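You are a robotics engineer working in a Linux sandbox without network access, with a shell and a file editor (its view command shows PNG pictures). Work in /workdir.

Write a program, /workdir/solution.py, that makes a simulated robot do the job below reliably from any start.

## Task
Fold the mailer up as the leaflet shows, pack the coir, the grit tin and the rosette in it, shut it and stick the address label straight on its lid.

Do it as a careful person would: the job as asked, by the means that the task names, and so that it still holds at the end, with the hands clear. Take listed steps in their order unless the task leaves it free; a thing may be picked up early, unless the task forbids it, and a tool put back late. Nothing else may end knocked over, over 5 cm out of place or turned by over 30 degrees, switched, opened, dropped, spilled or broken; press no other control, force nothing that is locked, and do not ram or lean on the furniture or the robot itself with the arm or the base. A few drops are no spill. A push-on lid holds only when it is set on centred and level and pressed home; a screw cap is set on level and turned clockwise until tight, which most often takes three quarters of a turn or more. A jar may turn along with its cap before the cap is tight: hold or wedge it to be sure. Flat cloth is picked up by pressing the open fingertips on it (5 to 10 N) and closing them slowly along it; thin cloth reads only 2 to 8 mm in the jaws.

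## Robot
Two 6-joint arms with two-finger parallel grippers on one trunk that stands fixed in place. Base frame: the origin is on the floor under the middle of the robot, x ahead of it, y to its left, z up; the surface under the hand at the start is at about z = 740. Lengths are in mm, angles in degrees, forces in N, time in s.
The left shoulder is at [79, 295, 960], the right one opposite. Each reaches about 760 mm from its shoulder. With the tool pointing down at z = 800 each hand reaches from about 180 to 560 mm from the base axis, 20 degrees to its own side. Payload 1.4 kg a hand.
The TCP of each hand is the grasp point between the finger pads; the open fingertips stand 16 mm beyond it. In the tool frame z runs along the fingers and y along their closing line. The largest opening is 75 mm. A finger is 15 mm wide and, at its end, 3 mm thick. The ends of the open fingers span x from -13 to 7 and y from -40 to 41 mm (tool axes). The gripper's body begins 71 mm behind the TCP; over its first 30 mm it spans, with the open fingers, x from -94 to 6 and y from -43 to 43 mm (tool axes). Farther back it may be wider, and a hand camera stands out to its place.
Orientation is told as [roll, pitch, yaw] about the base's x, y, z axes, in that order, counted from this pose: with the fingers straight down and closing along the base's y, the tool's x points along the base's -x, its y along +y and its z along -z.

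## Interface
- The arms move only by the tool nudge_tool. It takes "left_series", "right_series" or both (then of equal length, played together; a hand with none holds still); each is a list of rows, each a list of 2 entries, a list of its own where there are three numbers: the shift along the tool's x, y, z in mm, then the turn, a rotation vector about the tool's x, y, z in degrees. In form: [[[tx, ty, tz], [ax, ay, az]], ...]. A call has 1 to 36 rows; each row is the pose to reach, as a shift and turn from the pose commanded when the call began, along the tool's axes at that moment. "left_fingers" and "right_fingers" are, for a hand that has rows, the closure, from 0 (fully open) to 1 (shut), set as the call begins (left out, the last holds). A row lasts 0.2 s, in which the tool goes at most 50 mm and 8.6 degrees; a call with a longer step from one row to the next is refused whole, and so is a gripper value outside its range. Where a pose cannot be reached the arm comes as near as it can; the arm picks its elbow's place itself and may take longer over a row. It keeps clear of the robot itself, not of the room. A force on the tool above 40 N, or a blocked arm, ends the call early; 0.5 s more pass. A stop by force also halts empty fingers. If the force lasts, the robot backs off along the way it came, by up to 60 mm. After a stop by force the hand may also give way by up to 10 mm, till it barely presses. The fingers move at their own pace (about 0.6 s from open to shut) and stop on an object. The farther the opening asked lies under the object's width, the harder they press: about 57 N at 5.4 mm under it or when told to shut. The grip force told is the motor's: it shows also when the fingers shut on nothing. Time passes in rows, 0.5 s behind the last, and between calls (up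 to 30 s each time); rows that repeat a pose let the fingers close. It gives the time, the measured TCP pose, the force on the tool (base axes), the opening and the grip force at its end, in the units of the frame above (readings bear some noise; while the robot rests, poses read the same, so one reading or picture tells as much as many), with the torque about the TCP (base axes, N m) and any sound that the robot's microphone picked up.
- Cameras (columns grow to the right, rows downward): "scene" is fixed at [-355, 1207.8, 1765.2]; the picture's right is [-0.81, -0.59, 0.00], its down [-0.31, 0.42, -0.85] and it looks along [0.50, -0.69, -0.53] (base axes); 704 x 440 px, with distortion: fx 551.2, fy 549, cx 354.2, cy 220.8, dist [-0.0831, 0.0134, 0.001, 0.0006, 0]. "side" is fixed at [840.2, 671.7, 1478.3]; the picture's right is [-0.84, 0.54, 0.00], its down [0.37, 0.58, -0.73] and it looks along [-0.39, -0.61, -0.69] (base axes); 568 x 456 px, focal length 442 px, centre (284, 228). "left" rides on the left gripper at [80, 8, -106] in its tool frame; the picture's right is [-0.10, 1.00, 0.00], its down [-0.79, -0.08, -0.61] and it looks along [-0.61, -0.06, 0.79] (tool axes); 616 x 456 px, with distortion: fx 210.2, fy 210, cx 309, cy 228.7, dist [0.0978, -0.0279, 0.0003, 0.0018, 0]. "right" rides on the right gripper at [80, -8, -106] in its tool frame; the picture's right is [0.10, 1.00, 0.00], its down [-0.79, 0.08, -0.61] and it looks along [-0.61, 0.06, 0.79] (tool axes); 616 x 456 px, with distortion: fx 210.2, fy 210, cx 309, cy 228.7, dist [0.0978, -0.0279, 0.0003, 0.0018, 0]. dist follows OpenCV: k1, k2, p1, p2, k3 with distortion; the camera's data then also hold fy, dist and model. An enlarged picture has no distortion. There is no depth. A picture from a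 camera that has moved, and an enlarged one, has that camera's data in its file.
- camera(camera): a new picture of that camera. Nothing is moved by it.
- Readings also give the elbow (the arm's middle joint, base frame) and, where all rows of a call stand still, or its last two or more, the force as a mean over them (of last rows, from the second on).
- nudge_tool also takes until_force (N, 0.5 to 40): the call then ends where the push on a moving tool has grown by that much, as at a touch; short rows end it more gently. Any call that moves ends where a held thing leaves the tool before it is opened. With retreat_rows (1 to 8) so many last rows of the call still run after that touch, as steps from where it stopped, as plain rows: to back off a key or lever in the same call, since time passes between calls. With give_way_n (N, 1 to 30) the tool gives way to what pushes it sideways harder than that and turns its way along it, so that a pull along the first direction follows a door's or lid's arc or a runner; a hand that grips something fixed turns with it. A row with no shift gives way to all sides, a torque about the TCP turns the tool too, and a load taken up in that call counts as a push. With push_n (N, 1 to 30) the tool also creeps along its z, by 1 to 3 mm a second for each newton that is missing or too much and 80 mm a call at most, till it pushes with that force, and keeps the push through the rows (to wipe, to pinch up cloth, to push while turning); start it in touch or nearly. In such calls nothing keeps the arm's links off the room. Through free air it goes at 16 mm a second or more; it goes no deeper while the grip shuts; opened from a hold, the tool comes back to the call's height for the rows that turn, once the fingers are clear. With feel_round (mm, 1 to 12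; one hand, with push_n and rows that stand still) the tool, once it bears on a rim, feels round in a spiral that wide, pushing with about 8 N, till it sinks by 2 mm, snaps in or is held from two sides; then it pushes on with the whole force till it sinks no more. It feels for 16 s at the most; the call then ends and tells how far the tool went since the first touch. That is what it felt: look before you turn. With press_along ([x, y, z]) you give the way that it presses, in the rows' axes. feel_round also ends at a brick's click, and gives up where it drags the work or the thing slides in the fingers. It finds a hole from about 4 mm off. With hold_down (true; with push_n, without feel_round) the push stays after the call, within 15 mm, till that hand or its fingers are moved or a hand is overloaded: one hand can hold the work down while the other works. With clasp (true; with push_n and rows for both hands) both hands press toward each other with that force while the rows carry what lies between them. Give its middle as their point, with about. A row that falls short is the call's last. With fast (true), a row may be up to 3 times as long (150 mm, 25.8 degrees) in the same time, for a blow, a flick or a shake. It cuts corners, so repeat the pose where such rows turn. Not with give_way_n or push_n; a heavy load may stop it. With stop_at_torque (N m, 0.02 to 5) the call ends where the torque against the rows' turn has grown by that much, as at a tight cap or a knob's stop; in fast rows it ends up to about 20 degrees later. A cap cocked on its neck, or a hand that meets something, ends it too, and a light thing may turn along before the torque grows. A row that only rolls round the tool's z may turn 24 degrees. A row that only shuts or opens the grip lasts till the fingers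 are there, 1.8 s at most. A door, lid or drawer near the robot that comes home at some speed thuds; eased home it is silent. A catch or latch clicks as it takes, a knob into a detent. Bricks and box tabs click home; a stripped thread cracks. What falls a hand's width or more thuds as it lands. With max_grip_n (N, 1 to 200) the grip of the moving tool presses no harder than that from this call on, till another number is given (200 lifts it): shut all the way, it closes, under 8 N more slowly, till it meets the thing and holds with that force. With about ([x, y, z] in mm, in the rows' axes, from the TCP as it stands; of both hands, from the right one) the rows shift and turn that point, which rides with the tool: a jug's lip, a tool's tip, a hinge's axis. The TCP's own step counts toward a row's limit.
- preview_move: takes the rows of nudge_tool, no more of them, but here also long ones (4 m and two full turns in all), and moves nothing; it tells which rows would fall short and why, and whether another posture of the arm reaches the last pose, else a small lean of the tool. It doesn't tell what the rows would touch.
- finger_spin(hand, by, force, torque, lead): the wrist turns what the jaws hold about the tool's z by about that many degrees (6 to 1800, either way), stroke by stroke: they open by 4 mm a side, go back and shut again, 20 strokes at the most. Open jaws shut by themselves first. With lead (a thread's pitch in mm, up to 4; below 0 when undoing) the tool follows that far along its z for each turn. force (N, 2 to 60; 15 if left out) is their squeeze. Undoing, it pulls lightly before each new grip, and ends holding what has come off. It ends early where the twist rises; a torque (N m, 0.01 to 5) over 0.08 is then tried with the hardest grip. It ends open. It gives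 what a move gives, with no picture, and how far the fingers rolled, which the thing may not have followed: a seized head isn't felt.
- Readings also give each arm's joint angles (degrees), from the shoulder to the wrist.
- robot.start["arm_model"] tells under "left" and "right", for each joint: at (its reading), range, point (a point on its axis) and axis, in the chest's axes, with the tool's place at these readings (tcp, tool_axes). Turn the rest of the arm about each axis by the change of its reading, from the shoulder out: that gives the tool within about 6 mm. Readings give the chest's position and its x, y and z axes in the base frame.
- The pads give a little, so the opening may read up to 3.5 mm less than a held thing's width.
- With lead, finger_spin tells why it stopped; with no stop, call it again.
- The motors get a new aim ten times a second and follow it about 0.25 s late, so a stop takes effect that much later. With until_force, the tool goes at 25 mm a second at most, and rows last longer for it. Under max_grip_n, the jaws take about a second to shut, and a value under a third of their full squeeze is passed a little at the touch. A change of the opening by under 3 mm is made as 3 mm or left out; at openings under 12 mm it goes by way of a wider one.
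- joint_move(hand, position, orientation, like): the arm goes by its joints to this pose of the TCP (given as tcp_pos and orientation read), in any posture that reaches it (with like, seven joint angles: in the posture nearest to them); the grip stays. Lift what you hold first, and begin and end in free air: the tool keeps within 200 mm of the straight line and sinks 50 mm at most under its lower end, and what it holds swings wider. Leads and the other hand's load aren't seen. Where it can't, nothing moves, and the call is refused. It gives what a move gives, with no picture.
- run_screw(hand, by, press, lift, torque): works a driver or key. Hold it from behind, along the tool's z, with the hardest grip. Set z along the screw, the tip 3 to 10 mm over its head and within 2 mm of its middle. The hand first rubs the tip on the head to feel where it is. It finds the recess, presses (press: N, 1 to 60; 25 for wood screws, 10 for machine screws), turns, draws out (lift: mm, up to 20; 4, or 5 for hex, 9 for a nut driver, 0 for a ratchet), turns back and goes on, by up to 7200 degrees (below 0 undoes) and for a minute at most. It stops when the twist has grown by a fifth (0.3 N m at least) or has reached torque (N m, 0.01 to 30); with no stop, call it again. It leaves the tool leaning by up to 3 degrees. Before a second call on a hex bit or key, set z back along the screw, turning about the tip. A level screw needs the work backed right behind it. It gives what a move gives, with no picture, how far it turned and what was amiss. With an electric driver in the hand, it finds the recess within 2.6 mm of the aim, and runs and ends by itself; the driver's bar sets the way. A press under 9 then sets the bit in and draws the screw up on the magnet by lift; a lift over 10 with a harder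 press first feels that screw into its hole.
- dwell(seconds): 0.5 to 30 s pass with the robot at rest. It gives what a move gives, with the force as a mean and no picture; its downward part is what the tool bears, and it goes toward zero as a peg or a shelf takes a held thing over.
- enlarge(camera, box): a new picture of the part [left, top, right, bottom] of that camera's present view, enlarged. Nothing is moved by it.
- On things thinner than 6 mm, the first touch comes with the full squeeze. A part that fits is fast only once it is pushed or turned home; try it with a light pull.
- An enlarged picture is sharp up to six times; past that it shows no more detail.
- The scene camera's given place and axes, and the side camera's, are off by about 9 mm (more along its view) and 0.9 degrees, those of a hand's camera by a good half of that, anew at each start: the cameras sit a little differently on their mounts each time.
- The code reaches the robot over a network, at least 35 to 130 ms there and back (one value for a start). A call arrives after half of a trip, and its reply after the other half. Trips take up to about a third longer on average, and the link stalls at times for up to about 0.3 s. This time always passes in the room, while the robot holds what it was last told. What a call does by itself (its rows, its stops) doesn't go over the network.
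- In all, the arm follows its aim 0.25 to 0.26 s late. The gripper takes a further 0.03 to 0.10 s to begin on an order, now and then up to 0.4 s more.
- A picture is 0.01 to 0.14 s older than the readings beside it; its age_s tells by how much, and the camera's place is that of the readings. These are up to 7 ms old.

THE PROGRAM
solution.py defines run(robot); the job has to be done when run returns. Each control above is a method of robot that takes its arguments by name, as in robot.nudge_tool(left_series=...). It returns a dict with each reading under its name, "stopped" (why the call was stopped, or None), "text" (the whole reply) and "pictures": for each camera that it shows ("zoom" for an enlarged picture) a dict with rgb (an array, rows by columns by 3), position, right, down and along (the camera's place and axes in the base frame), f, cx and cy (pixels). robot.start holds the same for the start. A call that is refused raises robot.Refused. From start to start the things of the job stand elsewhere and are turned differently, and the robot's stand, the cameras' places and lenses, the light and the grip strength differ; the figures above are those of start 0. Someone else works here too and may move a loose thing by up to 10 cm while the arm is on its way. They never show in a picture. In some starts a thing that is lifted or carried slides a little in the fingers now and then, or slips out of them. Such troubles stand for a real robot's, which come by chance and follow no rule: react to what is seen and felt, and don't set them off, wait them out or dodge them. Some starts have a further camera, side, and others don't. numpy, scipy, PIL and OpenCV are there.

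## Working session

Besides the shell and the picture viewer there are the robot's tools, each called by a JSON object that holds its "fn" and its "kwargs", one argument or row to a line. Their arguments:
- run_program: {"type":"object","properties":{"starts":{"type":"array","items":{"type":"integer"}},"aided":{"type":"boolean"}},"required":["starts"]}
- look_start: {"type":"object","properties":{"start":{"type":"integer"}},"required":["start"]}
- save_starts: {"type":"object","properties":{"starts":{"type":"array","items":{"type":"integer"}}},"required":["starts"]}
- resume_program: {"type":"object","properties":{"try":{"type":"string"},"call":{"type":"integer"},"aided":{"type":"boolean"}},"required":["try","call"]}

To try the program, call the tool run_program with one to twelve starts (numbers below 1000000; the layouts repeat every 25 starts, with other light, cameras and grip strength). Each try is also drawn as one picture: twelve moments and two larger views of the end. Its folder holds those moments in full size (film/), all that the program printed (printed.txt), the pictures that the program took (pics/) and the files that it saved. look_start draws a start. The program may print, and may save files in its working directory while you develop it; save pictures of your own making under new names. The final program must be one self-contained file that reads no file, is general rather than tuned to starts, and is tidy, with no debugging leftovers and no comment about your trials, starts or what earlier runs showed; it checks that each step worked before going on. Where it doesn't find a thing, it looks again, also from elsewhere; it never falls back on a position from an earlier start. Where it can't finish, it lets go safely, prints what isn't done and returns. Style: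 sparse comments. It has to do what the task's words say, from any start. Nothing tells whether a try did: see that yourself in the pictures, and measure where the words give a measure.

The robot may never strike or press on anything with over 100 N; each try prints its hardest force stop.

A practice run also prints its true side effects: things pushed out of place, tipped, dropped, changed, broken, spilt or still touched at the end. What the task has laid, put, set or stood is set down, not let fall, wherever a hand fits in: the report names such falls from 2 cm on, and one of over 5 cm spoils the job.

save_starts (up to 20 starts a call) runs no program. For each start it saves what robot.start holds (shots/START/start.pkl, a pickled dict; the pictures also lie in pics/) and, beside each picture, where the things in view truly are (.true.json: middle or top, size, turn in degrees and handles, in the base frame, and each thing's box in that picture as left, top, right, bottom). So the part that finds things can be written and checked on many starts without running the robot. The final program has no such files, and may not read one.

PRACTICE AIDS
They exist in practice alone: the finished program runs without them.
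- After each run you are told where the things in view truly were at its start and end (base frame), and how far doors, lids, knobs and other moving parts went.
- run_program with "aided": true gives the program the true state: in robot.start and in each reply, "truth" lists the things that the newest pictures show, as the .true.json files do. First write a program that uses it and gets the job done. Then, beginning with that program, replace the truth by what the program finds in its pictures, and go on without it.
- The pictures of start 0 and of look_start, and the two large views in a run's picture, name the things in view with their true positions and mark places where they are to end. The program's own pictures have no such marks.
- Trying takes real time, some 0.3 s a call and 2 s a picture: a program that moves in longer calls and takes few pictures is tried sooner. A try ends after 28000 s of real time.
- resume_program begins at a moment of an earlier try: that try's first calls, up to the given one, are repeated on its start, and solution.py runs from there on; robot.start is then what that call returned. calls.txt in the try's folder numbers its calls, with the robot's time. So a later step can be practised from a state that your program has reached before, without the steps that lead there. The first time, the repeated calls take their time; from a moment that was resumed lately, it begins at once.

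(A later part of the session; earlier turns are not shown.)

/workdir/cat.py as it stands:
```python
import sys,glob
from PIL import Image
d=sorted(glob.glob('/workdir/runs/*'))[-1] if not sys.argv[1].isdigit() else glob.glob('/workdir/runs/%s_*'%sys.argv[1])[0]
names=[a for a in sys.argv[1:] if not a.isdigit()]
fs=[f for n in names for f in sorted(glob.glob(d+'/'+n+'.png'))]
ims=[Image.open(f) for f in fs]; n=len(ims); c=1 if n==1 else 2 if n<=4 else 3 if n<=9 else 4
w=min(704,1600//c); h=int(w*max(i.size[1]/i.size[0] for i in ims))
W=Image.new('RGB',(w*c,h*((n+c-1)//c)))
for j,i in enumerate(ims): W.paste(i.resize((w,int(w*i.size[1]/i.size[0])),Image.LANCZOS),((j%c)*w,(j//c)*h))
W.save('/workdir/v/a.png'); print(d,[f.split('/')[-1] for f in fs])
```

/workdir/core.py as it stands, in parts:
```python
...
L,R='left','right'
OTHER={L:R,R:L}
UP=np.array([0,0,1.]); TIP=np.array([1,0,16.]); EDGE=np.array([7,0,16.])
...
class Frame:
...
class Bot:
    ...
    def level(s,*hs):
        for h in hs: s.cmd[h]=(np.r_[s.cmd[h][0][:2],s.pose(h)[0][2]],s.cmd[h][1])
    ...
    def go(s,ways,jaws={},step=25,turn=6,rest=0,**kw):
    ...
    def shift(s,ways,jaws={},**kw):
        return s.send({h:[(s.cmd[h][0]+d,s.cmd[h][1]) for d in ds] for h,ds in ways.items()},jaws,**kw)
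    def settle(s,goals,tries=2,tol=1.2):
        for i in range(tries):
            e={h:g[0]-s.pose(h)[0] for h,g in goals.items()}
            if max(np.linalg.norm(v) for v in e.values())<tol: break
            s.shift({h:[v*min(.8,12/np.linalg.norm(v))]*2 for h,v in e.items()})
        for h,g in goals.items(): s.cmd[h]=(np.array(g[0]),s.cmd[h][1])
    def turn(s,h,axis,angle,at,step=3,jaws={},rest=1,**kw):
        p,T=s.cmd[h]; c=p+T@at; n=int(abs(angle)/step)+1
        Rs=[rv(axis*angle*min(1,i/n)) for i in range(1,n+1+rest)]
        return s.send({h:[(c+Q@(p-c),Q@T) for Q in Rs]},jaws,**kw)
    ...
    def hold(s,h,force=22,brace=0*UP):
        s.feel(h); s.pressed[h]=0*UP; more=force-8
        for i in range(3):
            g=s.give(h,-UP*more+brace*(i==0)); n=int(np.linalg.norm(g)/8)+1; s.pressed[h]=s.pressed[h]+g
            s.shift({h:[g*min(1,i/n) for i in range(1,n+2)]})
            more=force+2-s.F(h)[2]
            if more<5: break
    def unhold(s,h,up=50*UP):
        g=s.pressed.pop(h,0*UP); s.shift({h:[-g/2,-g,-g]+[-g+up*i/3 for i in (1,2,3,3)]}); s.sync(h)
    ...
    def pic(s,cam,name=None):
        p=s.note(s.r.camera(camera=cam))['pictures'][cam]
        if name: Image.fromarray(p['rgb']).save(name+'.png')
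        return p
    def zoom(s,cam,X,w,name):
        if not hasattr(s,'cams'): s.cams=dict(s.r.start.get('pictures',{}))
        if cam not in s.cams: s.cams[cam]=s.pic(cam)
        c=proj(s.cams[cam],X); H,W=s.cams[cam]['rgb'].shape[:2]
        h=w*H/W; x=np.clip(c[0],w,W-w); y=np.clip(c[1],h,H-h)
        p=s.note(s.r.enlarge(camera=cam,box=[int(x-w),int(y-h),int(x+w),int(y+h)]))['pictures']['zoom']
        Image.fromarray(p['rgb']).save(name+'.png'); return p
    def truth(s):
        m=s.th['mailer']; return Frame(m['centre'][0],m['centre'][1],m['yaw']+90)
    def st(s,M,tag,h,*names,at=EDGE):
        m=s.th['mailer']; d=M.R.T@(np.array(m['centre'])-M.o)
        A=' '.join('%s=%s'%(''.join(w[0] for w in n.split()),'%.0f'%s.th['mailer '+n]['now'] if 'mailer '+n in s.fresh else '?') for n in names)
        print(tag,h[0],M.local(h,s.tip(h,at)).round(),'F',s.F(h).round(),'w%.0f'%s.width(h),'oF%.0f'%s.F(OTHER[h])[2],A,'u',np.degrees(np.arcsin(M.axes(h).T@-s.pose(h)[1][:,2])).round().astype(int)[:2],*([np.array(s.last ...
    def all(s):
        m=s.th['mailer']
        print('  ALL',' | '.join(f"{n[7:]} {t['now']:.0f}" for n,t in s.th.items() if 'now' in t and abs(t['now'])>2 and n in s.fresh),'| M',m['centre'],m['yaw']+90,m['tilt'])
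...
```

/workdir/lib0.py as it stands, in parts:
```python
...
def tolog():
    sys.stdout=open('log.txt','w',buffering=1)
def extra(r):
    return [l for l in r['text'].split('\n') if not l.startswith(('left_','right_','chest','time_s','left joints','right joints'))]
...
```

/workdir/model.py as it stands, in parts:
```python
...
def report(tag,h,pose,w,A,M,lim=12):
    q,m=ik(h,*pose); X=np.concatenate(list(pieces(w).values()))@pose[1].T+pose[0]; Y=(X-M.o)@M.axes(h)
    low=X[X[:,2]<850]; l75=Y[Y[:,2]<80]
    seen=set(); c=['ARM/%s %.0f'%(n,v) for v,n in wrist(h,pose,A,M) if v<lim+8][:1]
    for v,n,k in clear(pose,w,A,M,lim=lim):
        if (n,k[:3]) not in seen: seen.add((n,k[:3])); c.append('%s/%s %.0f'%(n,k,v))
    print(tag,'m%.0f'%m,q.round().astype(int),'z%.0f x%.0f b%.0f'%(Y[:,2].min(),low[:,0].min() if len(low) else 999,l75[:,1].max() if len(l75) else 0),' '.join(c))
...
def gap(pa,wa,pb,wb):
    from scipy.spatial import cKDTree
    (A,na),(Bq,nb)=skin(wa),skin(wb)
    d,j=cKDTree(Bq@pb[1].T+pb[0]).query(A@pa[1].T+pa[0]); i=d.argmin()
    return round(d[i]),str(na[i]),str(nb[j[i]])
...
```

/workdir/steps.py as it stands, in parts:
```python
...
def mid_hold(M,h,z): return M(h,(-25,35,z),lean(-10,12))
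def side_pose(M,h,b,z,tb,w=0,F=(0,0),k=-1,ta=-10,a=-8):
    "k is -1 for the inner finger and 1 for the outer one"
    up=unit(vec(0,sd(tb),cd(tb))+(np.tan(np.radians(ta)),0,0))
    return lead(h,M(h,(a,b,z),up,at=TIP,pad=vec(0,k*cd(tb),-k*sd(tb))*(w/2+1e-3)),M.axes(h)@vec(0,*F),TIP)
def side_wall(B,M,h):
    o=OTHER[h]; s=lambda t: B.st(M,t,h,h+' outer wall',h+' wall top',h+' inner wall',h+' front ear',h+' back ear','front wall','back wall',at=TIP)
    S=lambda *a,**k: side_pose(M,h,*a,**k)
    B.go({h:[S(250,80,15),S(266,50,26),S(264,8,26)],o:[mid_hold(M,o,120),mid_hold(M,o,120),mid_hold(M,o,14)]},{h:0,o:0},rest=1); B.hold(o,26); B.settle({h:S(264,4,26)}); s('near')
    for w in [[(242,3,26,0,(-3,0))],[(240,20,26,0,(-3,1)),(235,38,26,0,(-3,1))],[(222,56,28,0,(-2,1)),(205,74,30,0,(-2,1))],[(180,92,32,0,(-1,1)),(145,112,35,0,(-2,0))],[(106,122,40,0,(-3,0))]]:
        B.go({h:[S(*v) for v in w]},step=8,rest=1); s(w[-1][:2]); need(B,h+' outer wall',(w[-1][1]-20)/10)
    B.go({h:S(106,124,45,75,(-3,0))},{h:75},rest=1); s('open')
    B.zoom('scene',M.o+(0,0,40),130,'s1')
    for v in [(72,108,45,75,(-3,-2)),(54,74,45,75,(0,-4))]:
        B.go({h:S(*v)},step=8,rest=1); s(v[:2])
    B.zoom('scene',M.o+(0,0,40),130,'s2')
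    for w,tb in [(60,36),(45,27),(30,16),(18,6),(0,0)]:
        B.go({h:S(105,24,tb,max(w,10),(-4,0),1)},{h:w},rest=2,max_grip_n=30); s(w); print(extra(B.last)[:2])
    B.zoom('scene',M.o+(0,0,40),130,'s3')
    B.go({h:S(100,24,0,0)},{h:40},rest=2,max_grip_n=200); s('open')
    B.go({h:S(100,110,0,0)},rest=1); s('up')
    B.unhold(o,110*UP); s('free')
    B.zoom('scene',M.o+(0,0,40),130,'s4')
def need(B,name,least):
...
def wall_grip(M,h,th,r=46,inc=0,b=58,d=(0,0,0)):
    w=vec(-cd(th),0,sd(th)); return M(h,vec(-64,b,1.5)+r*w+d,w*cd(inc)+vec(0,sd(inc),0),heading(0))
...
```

```bash
cd /workdir; ./lg
```

```text
over r [-127.   53.   36.] F [ 0. -2.  4.] w60 oF-1 fw=13 bw=89 u [-39  21] M 0 0 1 r0 t0
down r [-127.   54.   32.] F [-6. -3. 12.] w60 oF-1 fw=13 bw=89 u [-40  20] M 0 0 1 r0 t0
slid r [-94.  55.  33.] F [-2. -4.  4.] w60 oF-1 fw=13 bw=88 u [-40  21] M 12 3 2 r1 t0
shut r [-84.  49.  49.] F [ 1.  2. -3.] w2 oF-0 fw=41 bw=83 u [-43  21] M 29 15 2 r4 t1
up r [-25.  45.  60.] F [-3. -1. 14.] w2 oF-1 fw=82 bw=83 u [-7 23] M 50 18 2 r4 t0
back r [-85.  44.  44.] F [ 0. -1.  8.] w2 oF-1 fw=38 bw=82 u [-47  23] M 33 18 1 r3 t0
open r [-90.  52.  35.] F [ 0. -1.  4.] w24 oF-0 fw=36 bw=82 u [-45  21] M 33 18 1 r3 t0
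deeper r [-79.  55.  21.] F [-3. -3.  5.] w24 oF0 fw=28 bw=82 u [-45  21] M 33 18 1 r3 t0
shut r [-69.  48.  34.] F [-3. -2.  8.] w2 oF-0 fw=38 bw=81 u [-48  22] M 30 27 1 r5 t0
up r [-24.  42.  43.] F [-3. -2. 17.] w2 oF-0 fw=71 bw=81 u [-17  23] M 56 30 3 r4 t1
towed r [-89.  58.  45.] F [6. 3. 6.] w2 oF0 fw=72 bw=81 u [-17  23] M -3 8 3 r2 t1
held r [-95.  63.  39.] F [ 2. -2. 17.] w2 oF-0 fw=70 u [-18  24] M -5 0 1 r-1 t0
  ALL left inner wall 13 | right inner wall 6 | front wall 70 | back wall 81 | right back ear -27 | lid -3 | M [375.0, 60.0, 741.0] -1.0 0
behind l [-100.  153.   36.] F [-0.  2.  2.] w0 oF17 lfe=0 fw=71 bw=? u [-5  7] M 0 0 1 r0 t0
70 l [-31. 122.  36.] F [-6.  3.  2.] w0 oF16 lfe=67 fw=71 bw=? u [-3 12] M 1 0 2 r0 t0
120 l [-36.  86.  35.] F [-3.  2.  3.] w0 oF17 lfe=115 fw=71 bw=81 u [-1 16] M 1 0 2 r0 t0
155 l [-54.  68.  33.] F [ 4.  0. -4.] w0 oF17 lfe=154 fw=71 bw=81 u [ 0 19] M 1 0 2 r0 t0
off l [-35. 133.  89.] F [ 2.  0. -3.] w0 oF17 lfe=79 fw=71 bw=? u [-3 14] M 1 0 2 r0 t0
behind l [109. 134.  30.] F [10.  1. -3.] w0 oF16 lbe=-31 bw=82 fw=71 u [ 1 33] M 0 0 1 r0 t0
0 l [ 62. 154.  33.] F [ 5.  1. -3.] w0 oF17 lbe=13 bw=? fw=71 u [-7 32] M 0 0 1 r0 t0
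60 l [ 24. 126.  34.] F [ 5.  2. -3.] w0 oF17 lbe=62 bw=? fw=71 u [-21  27] M 0 0 2 r0 t0
120 l [27. 82. 36.] F [-0.  0. -4.] w0 oF16 lbe=117 bw=82 fw=71 u [-21  13] M 0 0 1 r0 t0
155 l [47. 63. 38.] F [-5.  2.  2.] w0 oF17 lbe=149 bw=79 fw=71 u [-21  11] M 0 0 2 r0 t0
off l [ 27. 137.  86.] F [ 0.  1. -5.] w0 oF16 lbe=76 bw=? fw=71 u [-22  23] M 0 0 1 r0 t0
  ALL left inner wall 13 | left front ear 79 | left lid wing 4 | left back ear 76 | front wall 71 | M [376.0, 60.0, 741.0] -1.0 0
136 284.9 s enlarge
```

```bash
cd /workdir; cat > t1.py <<'E'
from steps import *
from model import *
M=Frame(376,60,-1)
A=dict(front=90,back=82,lid=-3,be=-31,inner=13,feL=85,beL=85)
for h in (L,R):
 H=wall_grip(M,OTHER[h],90,46,22,55)
 for a,ta in [(-8,-10),(-15,-15),(-25,-18)]:
  print(h,a,ta)
  for b,z,tb,w,k,ang in [(264,4,26,0,-1,(0,0,13)),(180,92,32,0,-1,(45,0,13)),(106,122,40,0,-1,(88,0,13)),(106,124,45,75,-1,(88,0,13)),(54,74,45,75,-1,(90,20,70)),(105,24,27,45,1,(90,60,80)),(105,24,0,10,1,(90,90,90))]:
    k1=h[0].upper(); A2=dict(A,**{'outer'+k1:ang[0],'top'+k1:ang[1],'inner'+k1:ang[2]})
    P=side_pose(M,h,b,z,tb,w,k=k,ta=ta,a=a)
    report(' %d %d %s'%(b,z,gap(P,w,H,0)),h,P,w,A2,M,lim=10)
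E
python3 t1.py | cut -c1-230
```

```text
left -8 -10
 264 4 (255, 'body', 'root-') m59 [-18  36 116  26  62 -16] z2 x252 b346 
 180 92 (177, 'tip-', 'root-') m53 [ -7  20 118  35  57  -3] z90 x361 b0 innerL/tip- -2 innerL/fin+ -1
 106 122 (99, 'tip-', 'root-') m49 [  2  16 120  30  51  10] z120 x999 b0 innerL/tip- 4
 106 124 (98, 'tip-', 'root-') m43 [ -4  22 121  28  45   2] z68 x353 b162 innerL/tip- 4
 54 74 (72, 'fin-', 'root-') m45 [  5  29 127   6  47  15] z18 x254 b190 innerL/tip- -2 feL/tip+ -0 outerL/tip+ 2 wingL/body 4 wingL/root- 5 beL/tip+ 5 lid/root- 7 innerL/fin- 9
 105 24 (72, 'root-', 'root-') m51 [ 12  27 124  13  66  17] z22 x254 b156 feL/tip+ -1 outerL/tip+ 0 wingL/root+ 2 beL/tip+ 3 innerL/tip- 3 wingL/body 3 lid/root- 4 lid/body 7 feL/fin+ 8 innerL/fin- 8 beL/fin+ 8 outerL/fin+ 8
 105 24 (53, 'body', 'root-') m60 [ 23  29 115  26  94  22] z23 x350 b112 ARM/tuck 14 beL/tip+ -2 beL/fin+ -2 feL/fin+ -2 feL/tip+ -2 innerL/tip- -0 innerL/fin- -0 topL/fin- -0 outerL/fin+ 0 outerL/tip+ 0 wingL/root- 1 lid/root- 1
left -15 -15
 264 4 (254, 'body', 'root-') m51 [-19  32 124  18  61 -15] z2 x235 b346 
 180 92 (175, 'body', 'root-') m49 [ -7  15 126  27  57   0] z89 x352 b0 innerL/tip- -2 innerL/fin- -2
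 106 122 (98, 'tip-', 'root-') m47 [  2  11 128  21  52  14] z119 x999 b0 innerL/tip- 3
 106 124 (97, 'tip-', 'root-') m43 [ -5  17 129  18  45   7] z68 x339 b162 innerL/tip- 4
 54 74 (70, 'fin-', 'root-') m40 [  5  25 135  -5  48  20] z18 x232 b195 innerL/tip- -2 feL/tip+ 0 outerL/tip+ 2 innerL/fin- 8
 105 24 (71, 'root-', 'root-') m43 [ 13  22 132   4  68  20] z21 x239 b160 feL/tip+ -1 outerL/tip+ 0 innerL/tip- 3 innerL/fin- 7 feL/fin+ 8 beL/tip+ 8 outerL/fin+ 8 beL/fin+ 10
 105 24 (52, 'body', 'root-') m52 [ 25  25 123  18  96  23] z22 x238 b112 feL/tip+ -2 feL/fin+ -2 innerL/tip- -0 innerL/fin- -0 topL/fin- -0 outerL/fin+ 0 outerL/tip+ 0 beL/fin+ 1 beL/tip+ 2 topL/tip+ 8
left -25 -18
 264 4 (254, 'body', 'root-') m45 [-21  29 130  12  60 -15] z1 x218 b348 
 180 92 (174, 'body', 'root-') m43 [ -8  11 132  22  57   1] z89 x341 b0 innerL/tip- -2 innerL/fin- -2
 106 122 (96, 'tip-', 'root-') m41 [  3   6 134  16  53  16] z119 x999 b0 innerL/tip- 3
 106 124 (95, 'tip-', 'root-') m40 [ -5  13 135  12  45   9] z68 x325 b162 innerL/tip- 4
 54 74 (69, 'fin-', 'root-') m34 [  5  23 141 -12  50  22] z18 x216 b198 innerL/tip- -2 feL/tip+ 1 outerL/tip+ 2 innerL/fin- 7
 105 24 (71, 'root-', 'root-') m37 [ 14  19 138  -2  69  22] z21 x225 b159 outerL/tip+ -0 feL/tip+ 0 innerL/tip- 3 innerL/fin- 7 outerL/fin+ 8 feL/fin+ 8
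 105 24 (50, 'body', 'root-') m46 [ 27  22 129  13  98  24] z22 x224 b112 feL/tip+ -1 feL/fin+ -1 innerL/tip- -0 innerL/fin- -0 topL/fin- -0 outerL/fin+ 0 outerL/tip+ 0 topL/tip+ 7
right -8 -10
 264 4 (255, 'body', 'root+') m47 [  3  30 128   9  65   9] z2 x240 b346 
 180 92 (177, 'tip+', 'root+') m52 [ 14  17 123  19  63  23] z90 x354 b0 innerR/tip+ -2 innerR/fin+ -1
 106 122 (99, 'tip+', 'root+') m55 [ 23  17 120  13  59  36] z120 x999 b0 innerR/tip+ 4
 106 124 (98, 'tip+', 'root+') m48 [ 17  20 127   5  52  32] z68 x345 b162 innerR/tip+ 4
 54 74 (72, 'fin+', 'root+') m49 [ 25  32 126 -11  57  40] z18 x248 b190 innerR/tip+ -2 outerR/tip- 2 wingR/body 4 wingR/root+ 5 lid/root+ 7 innerR/fin+ 9
 105 24 (72, 'root+', 'root+') m59 [ 31  32 116   9  73  38] z22 x249 b156 outerR/tip- -0 wingR/root- 2 innerR/tip+ 3 wingR/body 3 lid/root+ 4 lid/body 7 innerR/fin+ 8 outerR/fin- 9
 105 24 (53, 'body', 'root+') m52 [39 40 97 36 96 40] z23 x346 b112 innerR/tip+ -0 innerR/fin+ -0 topR/fin+ -0 outerR/fin- 0 outerR/tip- 0 wingR/root+ 1 lid/root+ 1 lid/body 5 wingR/body 5
right -15 -15
 264 4 (254, 'body', 'root+') m39 [  3  26 136   0  66  11] z2 x223 b346 
 180 92 (175, 'body', 'root+') m44 [ 15  12 131  11  65  26] z89 x345 b0 innerR/tip+ -2 innerR/fin+ -2
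 106 122 (98, 'tip+', 'root+') m47 [ 25  13 128   6  63  39] z119 x999 b0 innerR/tip+ 3
 106 124 (97, 'tip+', 'root+') m41 [ 18  16 134  -5  56  36] z68 x331 b162 innerR/tip+ 4
 54 74 (70, 'fin+', 'root+') m42 [ 27  29 133 -20  61  44] z18 x226 b195 innerR/tip+ -2 outerR/tip- 1 innerR/fin+ 8
 105 24 (71, 'root+', 'root+') m52 [ 33  28 123   1  77  41] z21 x234 b160 outerR/tip- -0 innerR/tip+ 3 innerR/fin+ 7 outerR/fin- 9
 105 24 (52, 'body', 'root+') m59 [ 41  36 104  29 100  41] z22 x235 b112 innerR/tip+ -0 innerR/fin+ -0 topR/fin+ -0 outerR/fin- 0 outerR/tip- 0 topR/tip+ 8
right -25 -18
 264 4 (254, 'body', 'root+') m33 [  3  23 142  -7  67  13] z1 x208 b348 
 180 92 (174, 'body', 'root+') m39 [ 17   8 136   6  67  29] z89 x334 b0 innerR/tip+ -2 innerR/fin+ -2
 106 122 (96, 'tip+', 'root+') m42 [ 26   9 133   1  66  42] z119 x999 b0 innerR/tip+ 3
 106 124 (95, 'tip+', 'root+') m35 [ 19  13 140 -10  58  39] z68 x317 b162 innerR/tip+ 4
 54 74 (69, 'fin+', 'root+') m37 [ 28  27 138 -26  64  47] z18 x210 b198 innerR/tip+ -2 outerR/tip- 1 innerR/fin+ 7
 105 24 (71, 'root+', 'root+') m47 [ 35  26 128  -4  80  43] z21 x220 b159 outerR/tip- -0 innerR/tip+ 3 innerR/fin+ 7 outerR/fin- 8
 105 24 (50, 'body', 'root+') m63 [ 43  33 109  25 102  43] z22 x220 b112 innerR/tip+ -0 innerR/fin+ -0 topR/fin+ -0 outerR/fin- 0 outerR/tip- 0 topR/tip+ 7
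```

```bash
cd /workdir; python3 - <<'E'
s=open('steps.py').read()
s=s.replace("k=-1,ta=-10,a=-8):","k=-1,ta=-15,a=-12):")
s=s.replace("""B.go({h:[S(250,80,15),S(266,50,26),S(264,8,26)],o:[mid_hold(M,o,120),mid_hold(M,o,120),mid_hold(M,o,14)]},{h:0,o:0},rest=1); B.hold(o,26); B.settle({h:S(264,4,26)}); s('near')""",
"""B.go({h:[S(200,120,20),S(266,50,26),S(266,25,26)]},{h:0}); B.go({h:S(266,12,26)},step=5,rest=1); B.settle({h:S(264,4,26)}); s('near')""")
s=s.replace("""    B.unhold(o,110*UP); s('free')
    B.zoom('scene',M.o+(0,0,40),130,'s4')""","""    B.zoom('scene',M.o+(0,0,40),130,'s4')""")
open('steps.py','w').write(s)
E
cat > solution.py <<'E'
import sys; sys.path.insert(0,'/workdir')
from steps import *
def run(robot):
    tolog(); B=Bot(robot); B.pic('scene'); M=B.truth()
    B.turn(R,M.R@(0,1,0),20,TIP+(0,0,44),step=3); B.st(M,'tilted',R,'front wall',at=TIP)
    side_wall(B,B.truth(),L); B.all()
E
tail -5 runs/086_start15/calls.txt
```

```text
132 281.1 s nudge_tool
133 284.3 s nudge_tool
134 284.4 s enlarge
135 284.8 s camera
136 284.9 s enlarge
```

{"fn": "resume_program", "kwargs": {
  "try": "086_start15",
  "call": 134,
  "aided": true
}}

```text
start 15: the program ran to its end; ended at 322 s after 26 calls; force stops 0; side effects: parcel front is still touched; picture: runs/087_start15/film.png
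truly, at the start (base frame, mm): mailer middle [368.0, 19.0, 741.0], turned -91.0 degrees; coir middle [482.0, 425.0, 760.0], turned -83.0 degrees; mailer inside top [372.0, 19.0, 743.0], turned -91.0 degrees; grit tin middle [398.0, 415.0, 760.0], turned -83.0 degrees; rosette middle [315.0, 407.0, 766.0], turned -83.0 degrees; address label middle [375.0, -320.0, 815.0], turned -100.0 degrees; mailer right front ear middle [269.0, -109.0, 741.0], turned to -0.0 degrees (shut 90.0, open 0.0); mailer front wall middle [269.0, 20.0, 741.0], turned to 0.0 degrees (shut 90.0, open 0.0); mailer right outer wall middle [366.0, -119.0, 741.0], turned to 0.0 degrees (shut 90.0, open 0.0); mailer right wall top middle [365.0, -157.0, 741.0], turned to 0.0 degrees (shut 90.0, open 0.0); mailer right inner wall middle [365.0, -194.0, 741.0], turned to 0.0 degrees (shut 90.0, open 0.0); mailer left front ear middle [272.0, 149.0, 741.0], turned to -0.0 degrees (shut 90.0, open 0.0); mailer right back ear middle [463.0, -111.0, 741.0], turned to 0.0 degrees (shut 90.0, open 0.0); mailer back wall middle [466.0, 18.0, 741.0], turned to -0.0 degrees (shut 90.0, open 0.0); mailer left outer wall middle [369.0, 157.0, 741.0], turned to 0.0 degrees (shut 90.0, open 0.0); goods board middle [398.0, 415.0, 744.0], turned -83.0 degrees
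truly, at the end (base frame, mm): mailer middle [384.0, 63.0, 742.0], turned -93.0 degrees; coir middle [482.0, 425.0, 760.0], turned -83.0 degrees; mailer inside top [388.0, 63.0, 743.0], turned -93.0 degrees; grit tin middle [398.0, 415.0, 760.0], turned -83.0 degrees; rosette middle [315.0, 407.0, 766.0], turned -83.0 degrees; address label middle [375.0, -320.0, 815.0], turned -100.0 degrees; mailer right front ear middle [315.0, -63.0, 775.0], turned to 0.7 degrees (shut 90.0, open 0.0); mailer left inner wall middle [390.0, 184.0, 821.0], turned to 71.4 degrees (shut 90.0, open 0.0); mailer front wall middle [321.0, 66.0, 776.0], turned to 90.8 degrees (shut 90.0, open 0.0); mailer left wall top middle [391.0, 211.0, 798.0], turned to 22.1 degrees (shut 90.0, open 0.0); mailer left front ear middle [354.0, 165.0, 774.0], turned to 87.7 degrees (shut 90.0, open 0.0); mailer right outer wall middle [378.0, -75.0, 742.0], turned to 0.7 degrees (shut 90.0, open 0.0); mailer left outer wall middle [390.0, 188.0, 768.0], turned to 50.8 degrees (shut 90.0, open 0.0); mailer left back ear middle [430.0, 165.0, 779.0], turned to 80.3 degrees (shut 90.0, open 0.0); mailer left lid wing middle [475.0, 176.0, 872.0], turned to 4.2 degrees (shut 90.0, open 0.0); mailer right wall top middle [376.0, -113.0, 742.0], turned to 0.2 degrees (shut 90.0, open 0.0)
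truly, parts that move: mailer right front ear turns from 90 (shut) to 0 (open) degrees: -0 at the start, -0 to 0.8 on the way, 0.7 at the end; mailer front wall turns from 90 (shut) to 0 (open) degrees: 0 at the start, 0 to 90.8 on the way, 90.8 at the end; mailer right outer wall turns from 90 (shut) to 0 (open) degrees: 0 at the start, 0 to 1.9 on the way, 0.7 at the end; mailer right wall top turns from 90 (shut) to 0 (open) degrees: 0 at the start, 0 to 0.5 on the way, 0.2 at the end; mailer right inner wall turns from 90 (shut) to 0 (open) degrees: 0 at the start, 0 to 6.4 on the way, 6.4 at the end; mailer left front ear turns from 90 (shut) to 0 (open) degrees: -0 at the start, -0 to 162.1 on the way, 87.7 at the end; mailer right back ear turns from 90 (shut) to 0 (open) degrees: 0 at the start, -31.4 to 0 on the way, -27 at the end; mailer back wall turns from 90 (shut) to 0 (open) degrees: -0 at the start, -0 to 89.3 on the way, 81.6 at the end
```

```bash
cd /workdir; ./lg; python3 cat.py 's?'
```

```text
tilted r [-79.  67.  37.] F [ 0. -3. 29.] w2 oF-3 fw=90 u [ 0 25] M 0 0 2 r0 t0
near l [-12. 264.   5.] F [-0.  1.  3.] w0 oF28 low=0 lwt=0 liw=13 lfe=? lbe=? fw=90 bw=79 u [-14  25] M 0 0 2 r0 t0
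(242, 3) l [-15. 243.   2.] F [ 3.  8. -2.] w0 oF29 low=-0 lwt=-0 liw=13 lfe=83 lbe=? fw=90 bw=? u [-14  23] M 1 0 2 r-1 t0
(235, 38) l [-13. 231.  38.] F [-1.  2. -3.] w0 oF29 low=6 lwt=6 liw=24 lfe=83 lbe=76 fw=90 bw=? u [-15  24] M 1 -1 2 r-1 t0
(205, 74) l [-13. 204.  72.] F [ 1.  3. -3.] w0 oF28 low=16 lwt=12 liw=34 lfe=83 lbe=76 fw=90 bw=? u [-15  27] M 1 -1 2 r-1 t0
(145, 112) l [-12. 144. 113.] F [ 4.  3. -1.] w0 oF28 low=49 lwt=12 liw=37 lfe=87 lbe=78 fw=90 bw=? u [-15  32] M 1 -1 2 r-1 t0
(106, 122) l [-16. 103. 123.] F [-1.  1.  0.] w0 oF27 low=73 lwt=9 liw=31 lfe=89 lbe=85 fw=90 bw=? u [-14  37] M 1 -1 2 r-1 t0
open l [-15. 128. 101.] F [-0. -1.  2.] w74 oF28 low=76 lwt=7 liw=28 lfe=89 lbe=86 fw=90 bw=? u [-15  42] M 1 -1 2 r-1 t0
(72, 108) l [-18.  94.  84.] F [-2.  2.  5.] w74 oF28 low=90 lwt=10 liw=32 lfe=90 lbe=90 fw=91 bw=? u [-14  44] M 1 -1 2 r-1 t0
(54, 74) l [-17.  80.  47.] F [-2.  1.  5.] w75 oF28 low=90 lwt=14 liw=75 lfe=90 lbe=90 fw=91 bw=79 u [-14  45] M 1 -1 2 r-1 t0
  STOP stopped in row 4 (left hand): the held thing left the tool; the commanded pose is now the measured one
60 l [-16.  79.  40.] F [-0.  5. -4.] w58 oF28 low=90 lwt=10 liw=101 lfe=90 lbe=90 fw=91 bw=79 u [-14  33] M 1 -1 1 r-1 t0
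['stopped in row 4 (left hand): the held thing left the tool; the commanded pose is now the measured one']
45 l [-15.  83.  35.] F [-3.  6. -0.] w45 oF16 low=90 lwt=10 liw=119 lfe=90 lbe=90 fw=91 bw=79 u [-15  24] M 2 -1 2 r-2 t0
[]
30 l [-15.  89.  30.] F [-5.  7.  3.] w31 oF16 low=90 lwt=22 liw=125 lfe=90 lbe=90 fw=91 bw=80 u [-15  14] M 2 -1 1 r-2 t0
[]
18 l [-15.  93.  28.] F [-5.  7.  8.] w23 oF16 low=90 lwt=35 liw=124 lfe=90 lbe=90 fw=91 bw=80 u [-15   4] M 2 -1 1 r-2 t0
[]
0 l [-14.  98.  27.] F [-4.  7.  7.] w14 oF16 low=90 lwt=48 liw=124 lfe=90 lbe=90 fw=91 bw=81 u [-15  -2] M 2 -1 1 r-2 t0
[]
open l [-12.  97.  23.] F [ 4. -3. -1.] w40 oF16 low=90 lwt=36 liw=119 lfe=90 lbe=90 fw=91 bw=82 u [-15   0] M 2 -1 1 r-2 t0
up l [-11.  99. 109.] F [-1. -0. -4.] w40 oF17 low=51 lwt=22 liw=71 lfe=88 lbe=80 fw=91 bw=? u [-16   0] M 2 -1 2 r-2 t0
  ALL left back ear 80 | front wall 91 | left lid wing 4 | left front ear 88 | left outer wall 51 | left wall top 22 | left inner wall 71 | M [384.0, 63.0, 742.0] -3.0 0
160 321.8 s enlarge
/workdir/runs/087_start15 ['s1.png', 's2.png', 's3.png', 's4.png']
```

View /workdir/v/a.png

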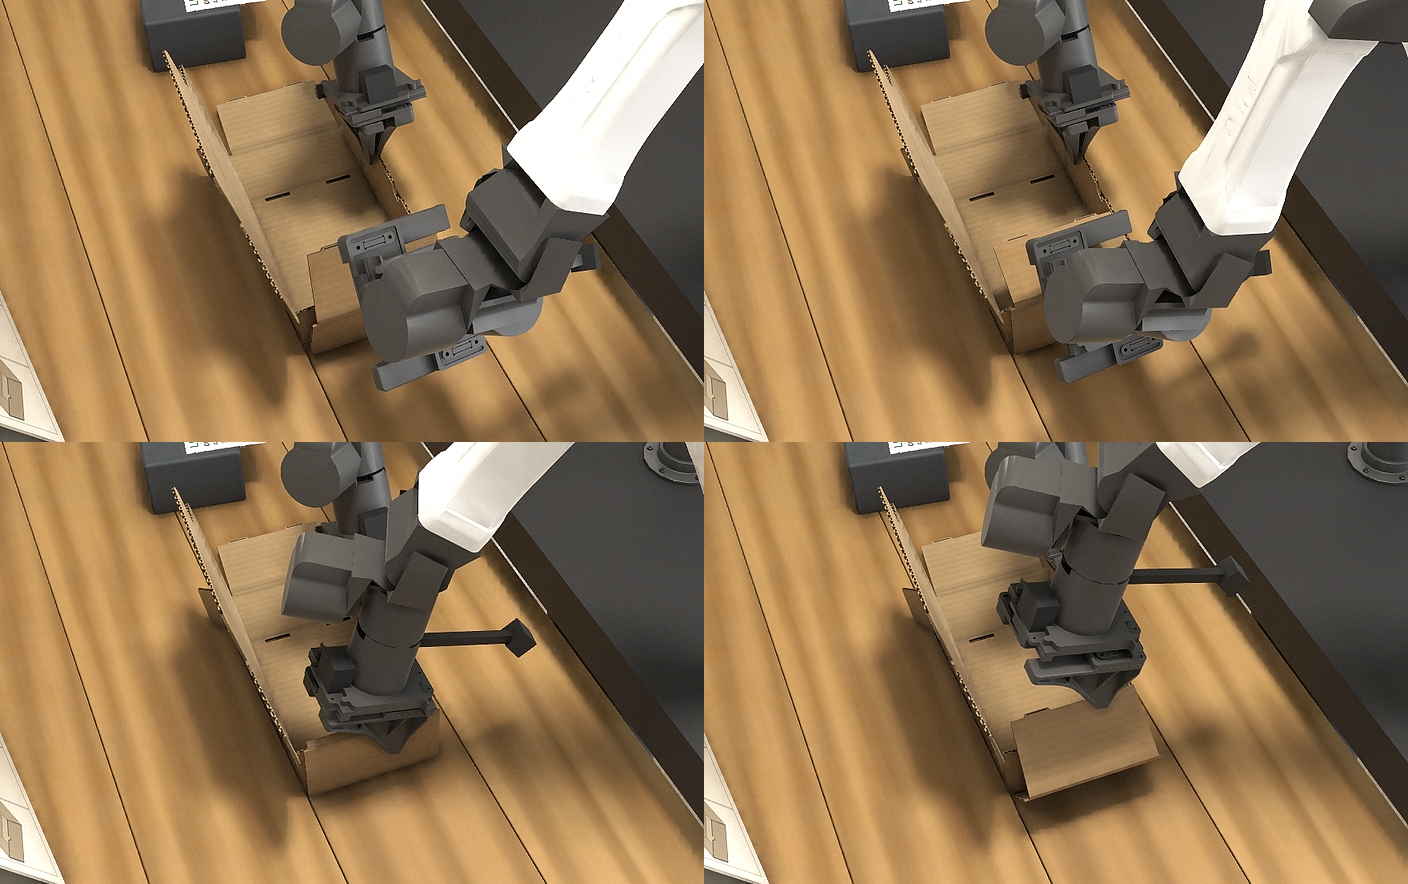

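```bash
cd /workdir; sed -n '135,160p' runs/087_start15/calls.txt | tr '\n' ';'
cat > solution.py <<'E'
import sys; sys.path.insert(0,'/workdir')
from steps import *
def run(robot):
    tolog(); B=Bot(robot); B.pic('scene'); M=B.truth(); h=L
    s=lambda t: (B.st(M,t,h,h+' outer wall',h+' wall top',h+' inner wall',h+' front ear',h+' back ear','front wall','back wall',at=TIP),print('    ',extra(B.last)) if extra(B.last) else 0)
    s('start')
    B.shift({h:[0*UP]*4},{h:0},max_grip_n=200); s('hard')
    B.shift({h:[-UP*z for z in (1,2,3,4,4,4)]}); s('down')
    B.shift({h:[0*UP]*6},push_n=28,along=-UP); s('push')
    for i in range(2):
        B.shift({h:[0*UP]*2},{h:22}); s('open')
        B.level(h)
        B.shift({h:[0*UP]*3},{h:0}); s('shut')
        B.shift({h:[0*UP]*6},push_n=28,along=-UP); s('push')
    B.shift({h:[0*UP]*3},{h:60}); s('open')
E
```

```text
135 284.6 s camera;136 286.9 s nudge_tool;137 290.7 s nudge_tool;138 292.2 s nudge_tool;139 293.2 s nudge_tool;140 294.2 s nudge_tool;141 295.9 s nudge_tool;142 297.9 s nudge_tool;143 300.1 s nudge_tool;144 302.9 s nudge_tool;145 305.0 s nudge_tool;146 306.2 s nudge_tool;147 306.3 s camera;148 306.5 s enlarge;149 308.5 s nudge_tool;150 310.5 s nudge_tool;151 310.6 s enlarge;152 312.6 s nudge_tool;153 314.1 s nudge_tool;154 315.5 s nudge_tool;155 316.9 s nudge_tool;156 318.6 s nudge_tool;157 318.7 s enlarge;158 320.1 s nudge_tool;159 321.7 s nudge_tool;160 321.8 s enlarge;
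```

{"fn": "resume_program", "kwargs": {
  "try": "087_start15",
  "call": 156,
  "aided": true
}}

```text
start 15: the program ran to its end; ended at 336 s after 11 calls; force stops 0; side effects: parcel is still touched; parcel front is still touched; parcel left inner is still touched; picture: runs/088_start15/film.png
truly, at the start (base frame, mm): mailer middle [368.0, 19.0, 741.0], turned -91.0 degrees; coir middle [482.0, 425.0, 760.0], turned -83.0 degrees; mailer inside top [372.0, 19.0, 743.0], turned -91.0 degrees; grit tin middle [398.0, 415.0, 760.0], turned -83.0 degrees; rosette middle [315.0, 407.0, 766.0], turned -83.0 degrees; address label middle [375.0, -320.0, 815.0], turned -100.0 degrees; mailer right front ear middle [269.0, -109.0, 741.0], turned to -0.0 degrees (shut 90.0, open 0.0); mailer front wall middle [269.0, 20.0, 741.0], turned to 0.0 degrees (shut 90.0, open 0.0); mailer right outer wall middle [366.0, -119.0, 741.0], turned to 0.0 degrees (shut 90.0, open 0.0); mailer right wall top middle [365.0, -157.0, 741.0], turned to 0.0 degrees (shut 90.0, open 0.0); mailer right inner wall middle [365.0, -194.0, 741.0], turned to 0.0 degrees (shut 90.0, open 0.0); mailer left front ear middle [272.0, 149.0, 741.0], turned to -0.0 degrees (shut 90.0, open 0.0); mailer right back ear middle [463.0, -111.0, 741.0], turned to 0.0 degrees (shut 90.0, open 0.0); mailer back wall middle [466.0, 18.0, 741.0], turned to -0.0 degrees (shut 90.0, open 0.0); mailer left outer wall middle [369.0, 157.0, 741.0], turned to 0.0 degrees (shut 90.0, open 0.0); goods board middle [398.0, 415.0, 744.0], turned -83.0 degrees
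truly, at the end (base frame, mm): mailer middle [384.0, 62.0, 741.0], turned -93.0 degrees; coir middle [482.0, 425.0, 760.0], turned -83.0 degrees; mailer inside top [388.0, 62.0, 743.0], turned -93.0 degrees; grit tin middle [398.0, 415.0, 760.0], turned -83.0 degrees; rosette middle [315.0, 407.0, 766.0], turned -83.0 degrees; address label middle [375.0, -320.0, 815.0], turned -100.0 degrees; mailer left front ear middle [354.0, 164.0, 774.0], turned to 89.6 degrees (shut 90.0, open 0.0); mailer left outer wall middle [389.0, 166.0, 776.0], turned to 89.9 degrees (shut 90.0, open 0.0); mailer left inner wall middle [389.0, 154.0, 781.0], turned to 117.1 degrees (shut 90.0, open 0.0); mailer right front ear middle [315.0, -63.0, 775.0], turned to 0.7 degrees (shut 90.0, open 0.0); mailer left wall top middle [389.0, 163.0, 813.0], turned to 52.8 degrees (shut 90.0, open 0.0); mailer left back ear middle [429.0, 161.0, 778.0], turned to 89.6 degrees (shut 90.0, open 0.0); mailer front wall middle [321.0, 66.0, 776.0], turned to 90.9 degrees (shut 90.0, open 0.0); mailer right outer wall middle [378.0, -75.0, 742.0], turned to 0.7 degrees (shut 90.0, open 0.0); mailer right wall top middle [376.0, -113.0, 742.0], turned to 0.2 degrees (shut 90.0, open 0.0); mailer back wall middle [452.0, 59.0, 776.0], turned to 82.7 degrees (shut 90.0, open 0.0)
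truly, parts that move: mailer right front ear turns from 90 (shut) to 0 (open) degrees: -0 at the start, -0 to 0.8 on the way, 0.7 at the end; mailer front wall turns from 90 (shut) to 0 (open) degrees: 0 at the start, 0 to 91 on the way, 90.9 at the end; mailer right outer wall turns from 90 (shut) to 0 (open) degrees: 0 at the start, 0 to 0.7 on the way, 0.7 at the end; mailer right wall top turns from 90 (shut) to 0 (open) degrees: 0 at the start, 0 to 0.3 on the way, 0.2 at the end; mailer right inner wall turns from 90 (shut) to 0 (open) degrees: 0 at the start, 0 to 0 on the way, 0 at the end; mailer left front ear turns from 90 (shut) to 0 (open) degrees: -0 at the start, -0 to 90 on the way, 89.6 at the end; mailer right back ear turns from 90 (shut) to 0 (open) degrees: 0 at the start, -27 to 0 on the way, -27 at the end; mailer back wall turns from 90 (shut) to 0 (open) degrees: -0 at the start, -0 to 82.7 on the way, 82.7 at the end
```

```bash
cd /workdir; ./lg
```

```text
start l [-20.  98.  27.] F [-4.  7.  8.] w14 oF16 low=90 lwt=48 liw=124 lfe=90 lbe=90 fw=91 bw=81 u [-15  -3] M 0 0 1 r0 t0
hard l [-20. 101.  27.] F [-4.  8.  5.] w8 oF16 low=90 lwt=56 liw=123 lfe=90 lbe=90 fw=91 bw=82 u [-15  -3] M 0 0 1 r0 t0
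down l [-20. 101.  26.] F [-3.  7. 15.] w8 oF16 low=90 lwt=57 liw=122 lfe=90 lbe=90 fw=91 bw=82 u [-14  -3] M 0 0 1 r0 t0
push l [-21. 101.  24.] F [-4.  7. 27.] w8 oF15 low=90 lwt=58 liw=122 lfe=90 lbe=90 fw=91 bw=82 u [-14  -4] M 0 0 1 r0 t0
open l [-19.  95.  17.] F [-1.  3.  7.] w21 oF16 low=90 lwt=48 liw=118 lfe=90 lbe=90 fw=91 bw=82 u [-15  -2] M 0 0 1 r0 t0
shut l [-20. 101.  17.] F [-4.  7.  5.] w8 oF16 low=90 lwt=57 liw=123 lfe=90 lbe=90 fw=91 bw=82 u [-15  -3] M 0 0 2 r0 t0
push l [-21. 102.  13.] F [-6.  9. 25.] w8 oF15 low=90 lwt=58 liw=121 lfe=90 lbe=90 fw=91 bw=82 u [-14  -4] M 0 0 1 r0 t0
open l [-19.  95.   7.] F [-1.  2.  8.] w22 oF16 low=90 lwt=51 liw=117 lfe=90 lbe=90 fw=91 bw=83 u [-15  -2] M 0 0 1 r0 t0
shut l [-19. 101.   7.] F [-3.  6.  5.] w9 oF16 low=90 lwt=57 liw=122 lfe=90 lbe=90 fw=91 bw=83 u [-15  -4] M 0 0 1 r0 t0
push l [-20. 101.   4.] F [-6.  9. 25.] w9 oF15 low=90 lwt=59 liw=121 lfe=90 lbe=90 fw=91 bw=83 u [-14  -4] M 0 -1 1 r0 t0
open l [-20. 113.   3.] F [-4. 10. 25.] w59 oF16 low=90 lwt=53 liw=117 lfe=90 lbe=90 fw=91 bw=83 u [-15  -7] M 0 -1 1 r0 t0
167 335.5 s nudge_tool
```

```bash
cd /workdir; cat >> steps.py <<'E'
def roll(B,M,h):
    s=lambda t: (B.st(M,t,h,h+' outer wall',h+' wall top',h+' inner wall',h+' front ear',h+' back ear','front wall','back wall',at=TIP),print('    ',extra(B.last)) if extra(B.last) else 0)
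    S=lambda *a,**k: side_pose(M,h,*a,**k)
    for v in [(125,96,38,0,(-3,0)),(100,92,40,0,(-5,0)),(88,88,40,0,(-7,-3)),(81,78,40,0,(-5,-7)),(80,68,40,0,(-2,-9)),(81,60,40,0,(0,-9))]:
        B.go({h:S(*v)},step=5,rest=1); s(v[:2])
    B.go({h:S(81,60,40,60,(0,-9))},{h:60},rest=1); s('open')
    for w,tb,z in [(50,32,22),(36,20,26),(22,8,26),(0,0,24)]:
        B.go({h:S(106,z,tb,max(w,10),(0,0),1)},{h:w},rest=2); s(w)
    B.shift({h:[0*UP]*3},{h:30}); s('open')
E
cat > solution.py <<'E'
import sys; sys.path.insert(0,'/workdir')
from steps import *
def run(robot):
    tolog(); B=Bot(robot); B.pic('scene'); M=B.truth(); roll(B,M,L)
E
```

```text
(no output)
```

{"fn": "resume_program", "kwargs": {
  "try": "087_start15",
  "call": 144,
  "aided": true
}}

```text
start 15: the program ran to its end; ended at 322 s after 13 calls; force stops 0; side effects: parcel front is still touched; parcel left inner is still touched; picture: runs/089_start15/film.png
truly, at the start (base frame, mm): mailer middle [368.0, 19.0, 741.0], turned -91.0 degrees; coir middle [482.0, 425.0, 760.0], turned -83.0 degrees; mailer inside top [372.0, 19.0, 743.0], turned -91.0 degrees; grit tin middle [398.0, 415.0, 760.0], turned -83.0 degrees; rosette middle [315.0, 407.0, 766.0], turned -83.0 degrees; address label middle [375.0, -320.0, 815.0], turned -100.0 degrees; mailer right front ear middle [269.0, -109.0, 741.0], turned to -0.0 degrees (shut 90.0, open 0.0); mailer front wall middle [269.0, 20.0, 741.0], turned to 0.0 degrees (shut 90.0, open 0.0); mailer right outer wall middle [366.0, -119.0, 741.0], turned to 0.0 degrees (shut 90.0, open 0.0); mailer right wall top middle [365.0, -157.0, 741.0], turned to 0.0 degrees (shut 90.0, open 0.0); mailer right inner wall middle [365.0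, -194.0, 741.0], turned to 0.0 degrees (shut 90.0, open 0.0); mailer left front ear middle [272.0, 149.0, 741.0], turned to -0.0 degrees (shut 90.0, open 0.0); mailer right back ear middle [463.0, -111.0, 741.0], turned to 0.0 degrees (shut 90.0, open 0.0); mailer back wall middle [466.0, 18.0, 741.0], turned to -0.0 degrees (shut 90.0, open 0.0); mailer left outer wall middle [369.0, 157.0, 741.0], turned to 0.0 degrees (shut 90.0, open 0.0); goods board middle [398.0, 415.0, 744.0], turned -83.0 degrees
truly, at the end (base frame, mm): mailer middle [383.0, 64.0, 741.0], turned -92.0 degrees; coir middle [482.0, 425.0, 760.0], turned -83.0 degrees; mailer inside top [387.0, 64.0, 743.0], turned -92.0 degrees; grit tin middle [398.0, 415.0, 760.0], turned -83.0 degrees; rosette middle [315.0, 407.0, 766.0], turned -83.0 degrees; address label middle [375.0, -320.0, 815.0], turned -100.0 degrees; mailer left inner wall middle [386.0, 148.0, 784.0], turned to 98.8 degrees (shut 90.0, open 0.0); mailer left front ear middle [352.0, 165.0, 774.0], turned to 89.5 degrees (shut 90.0, open 0.0); mailer left wall top middle [387.0, 165.0, 812.0], turned to 56.9 degrees (shut 90.0, open 0.0); mailer left outer wall middle [387.0, 168.0, 776.0], turned to 88.9 degrees (shut 90.0, open 0.0); mailer right front ear middle [315.0, -62.0, 775.0], turned to 0.7 degrees (shut 90.0, open 0.0); mailer left back ear middle [427.0, 162.0, 779.0], turned to 89.3 degrees (shut 90.0, open 0.0); mailer front wall middle [320.0, 66.0, 776.0], turned to 90.7 degrees (shut 90.0, open 0.0); mailer right outer wall middle [378.0, -74.0, 742.0], turned to 0.7 degrees (shut 90.0, open 0.0); mailer back wall middle [452.0, 61.0, 776.0], turned to 81.5 degrees (shut 90.0, open 0.0); mailer right wall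 top middle [376.0, -112.0, 742.0], turned to 0.2 degrees (shut 90.0, open 0.0)
truly, parts that move: mailer right front ear turns from 90 (shut) to 0 (open) degrees: -0 at the start, -0 to 0.8 on the way, 0.7 at the end; mailer front wall turns from 90 (shut) to 0 (open) degrees: 0 at the start, 0 to 90.7 on the way, 90.7 at the end; mailer right outer wall turns from 90 (shut) to 0 (open) degrees: 0 at the start, 0 to 0.7 on the way, 0.7 at the end; mailer right wall top turns from 90 (shut) to 0 (open) degrees: 0 at the start, 0 to 0.3 on the way, 0.2 at the end; mailer right inner wall turns from 90 (shut) to 0 (open) degrees: 0 at the start, 0 to 0 on the way, 0 at the end; mailer left front ear turns from 90 (shut) to 0 (open) degrees: -0 at the start, -0 to 91.5 on the way, 89.5 at the end; mailer right back ear turns from 90 (shut) to 0 (open) degrees: 0 at the start, -27 to 0 on the way, -27 at the end; mailer back wall turns from 90 (shut) to 0 (open) degrees: -0 at the start, -0 to 81.5 on the way, 81.5 at the end
```

```bash
cd /workdir; ./lg
```

```text
(125, 96) l [-16. 118. 100.] F [2. 1. 2.] w0 oF28 low=73 lwt=7 liw=27 lfe=89 lbe=85 fw=90 bw=? u [-15  37] M 0 0 2 r0 t0
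(100, 92) l [-17.  90. 100.] F [-1.  1.  1.] w0 oF28 low=90 lwt=6 liw=24 lfe=90 lbe=90 fw=90 bw=? u [-14  39] M 0 0 2 r0 t0
(88, 88) l [-18.  77.  96.] F [-0.  5.  4.] w0 oF28 low=90 lwt=13 liw=36 lfe=90 lbe=90 fw=91 bw=? u [-15  39] M 0 0 2 r0 t0
(81, 78) l [-18.  71.  84.] F [-1.  0.  6.] w0 oF28 low=90 lwt=16 liw=57 lfe=90 lbe=90 fw=91 bw=? u [-14  41] M 0 0 2 r0 t0
(80, 68) l [-17.  75.  69.] F [-0. -1.  6.] w0 oF28 low=87 lwt=16 liw=89 lfe=89 lbe=89 fw=91 bw=? u [-14  41] M 0 0 2 r0 t0
(81, 60) l [-17.  78.  59.] F [-1. -1.  6.] w0 oF28 low=86 lwt=15 liw=107 lfe=89 lbe=89 fw=91 bw=? u [-14  42] M 0 0 1 r0 t0
open l [-18.  68.  84.] F [ -0. -11.  28.] w57 oF28 low=82 lwt=16 liw=99 lfe=89 lbe=88 fw=91 bw=? u [-13  56] M 0 0 1 r0 t0
50 l [-18.  50.  69.] F [-4.  2. 23.] w49 oF28 low=90 lwt=65 liw=65 lfe=92 lbe=94 fw=91 bw=81 u [-13  43] M 0 0 1 r0 t0
36 l [-14.  58.  51.] F [-4. -3. 11.] w35 oF28 low=88 lwt=65 liw=72 lfe=90 lbe=89 fw=91 bw=81 u [-14  28] M 0 0 1 r0 t0
22 l [-13.  68.  38.] F [-5. -2.  7.] w22 oF28 low=88 lwt=60 liw=90 lfe=90 lbe=89 fw=91 bw=81 u [-15  15] M 0 0 1 r0 t0
0 l [-11.  84.  29.] F [-4.  1.  1.] w0 oF28 low=89 lwt=56 liw=103 lfe=90 lbe=89 fw=91 bw=81 u [-15   4] M -0 1 2 r0 t0
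open l [-11.  68.  32.] F [-1. -8.  5.] w29 oF28 low=89 lwt=57 liw=99 lfe=90 lbe=89 fw=91 bw=82 u [-15   8] M -0 1 1 r0 t0
157 321.9 s nudge_tool
```

```bash
cd /workdir; cat > solution.py <<'E'
import sys; sys.path.insert(0,'/workdir')
from steps import *
def run(robot):
    tolog(); B=Bot(robot); B.pic('scene'); M=B.truth(); h=L
    s=lambda t: (B.st(M,t,h,h+' outer wall',h+' wall top',h+' inner wall',h+' front ear',h+' back ear','front wall','back wall',at=TIP),print('    ',extra(B.last)) if extra(B.last) else 0)
    S=lambda *a,**k: side_pose(M,h,*a,**k)
    B.shift({h:[0*UP]*3},{h:0},max_grip_n=200); s('hard')
    B.go({h:S(100,30,0,0)},{h:17},rest=1); s('open')
    B.go({h:S(100,54,0,0)},step=8,rest=1); s('raised')
    B.shift({h:[0*UP]*3},{h:0}); s('hard')
    for i in range(4):
        B.turn(h,M.R@(1,0,0),8,TIP-(0,0,12),push_n=12,along=-UP); s('roll')
    B.zoom('scene',M.o+(0,60,40),60,'s1')
    B.turn(h,M.R@(1,0,0),-32,TIP-(0,0,12),push_n=12,along=-UP); s('back')
    B.level(h); B.shift({h:[0*UP]*3},{h:50}); s('open')
E
```

```text
(no output)
```

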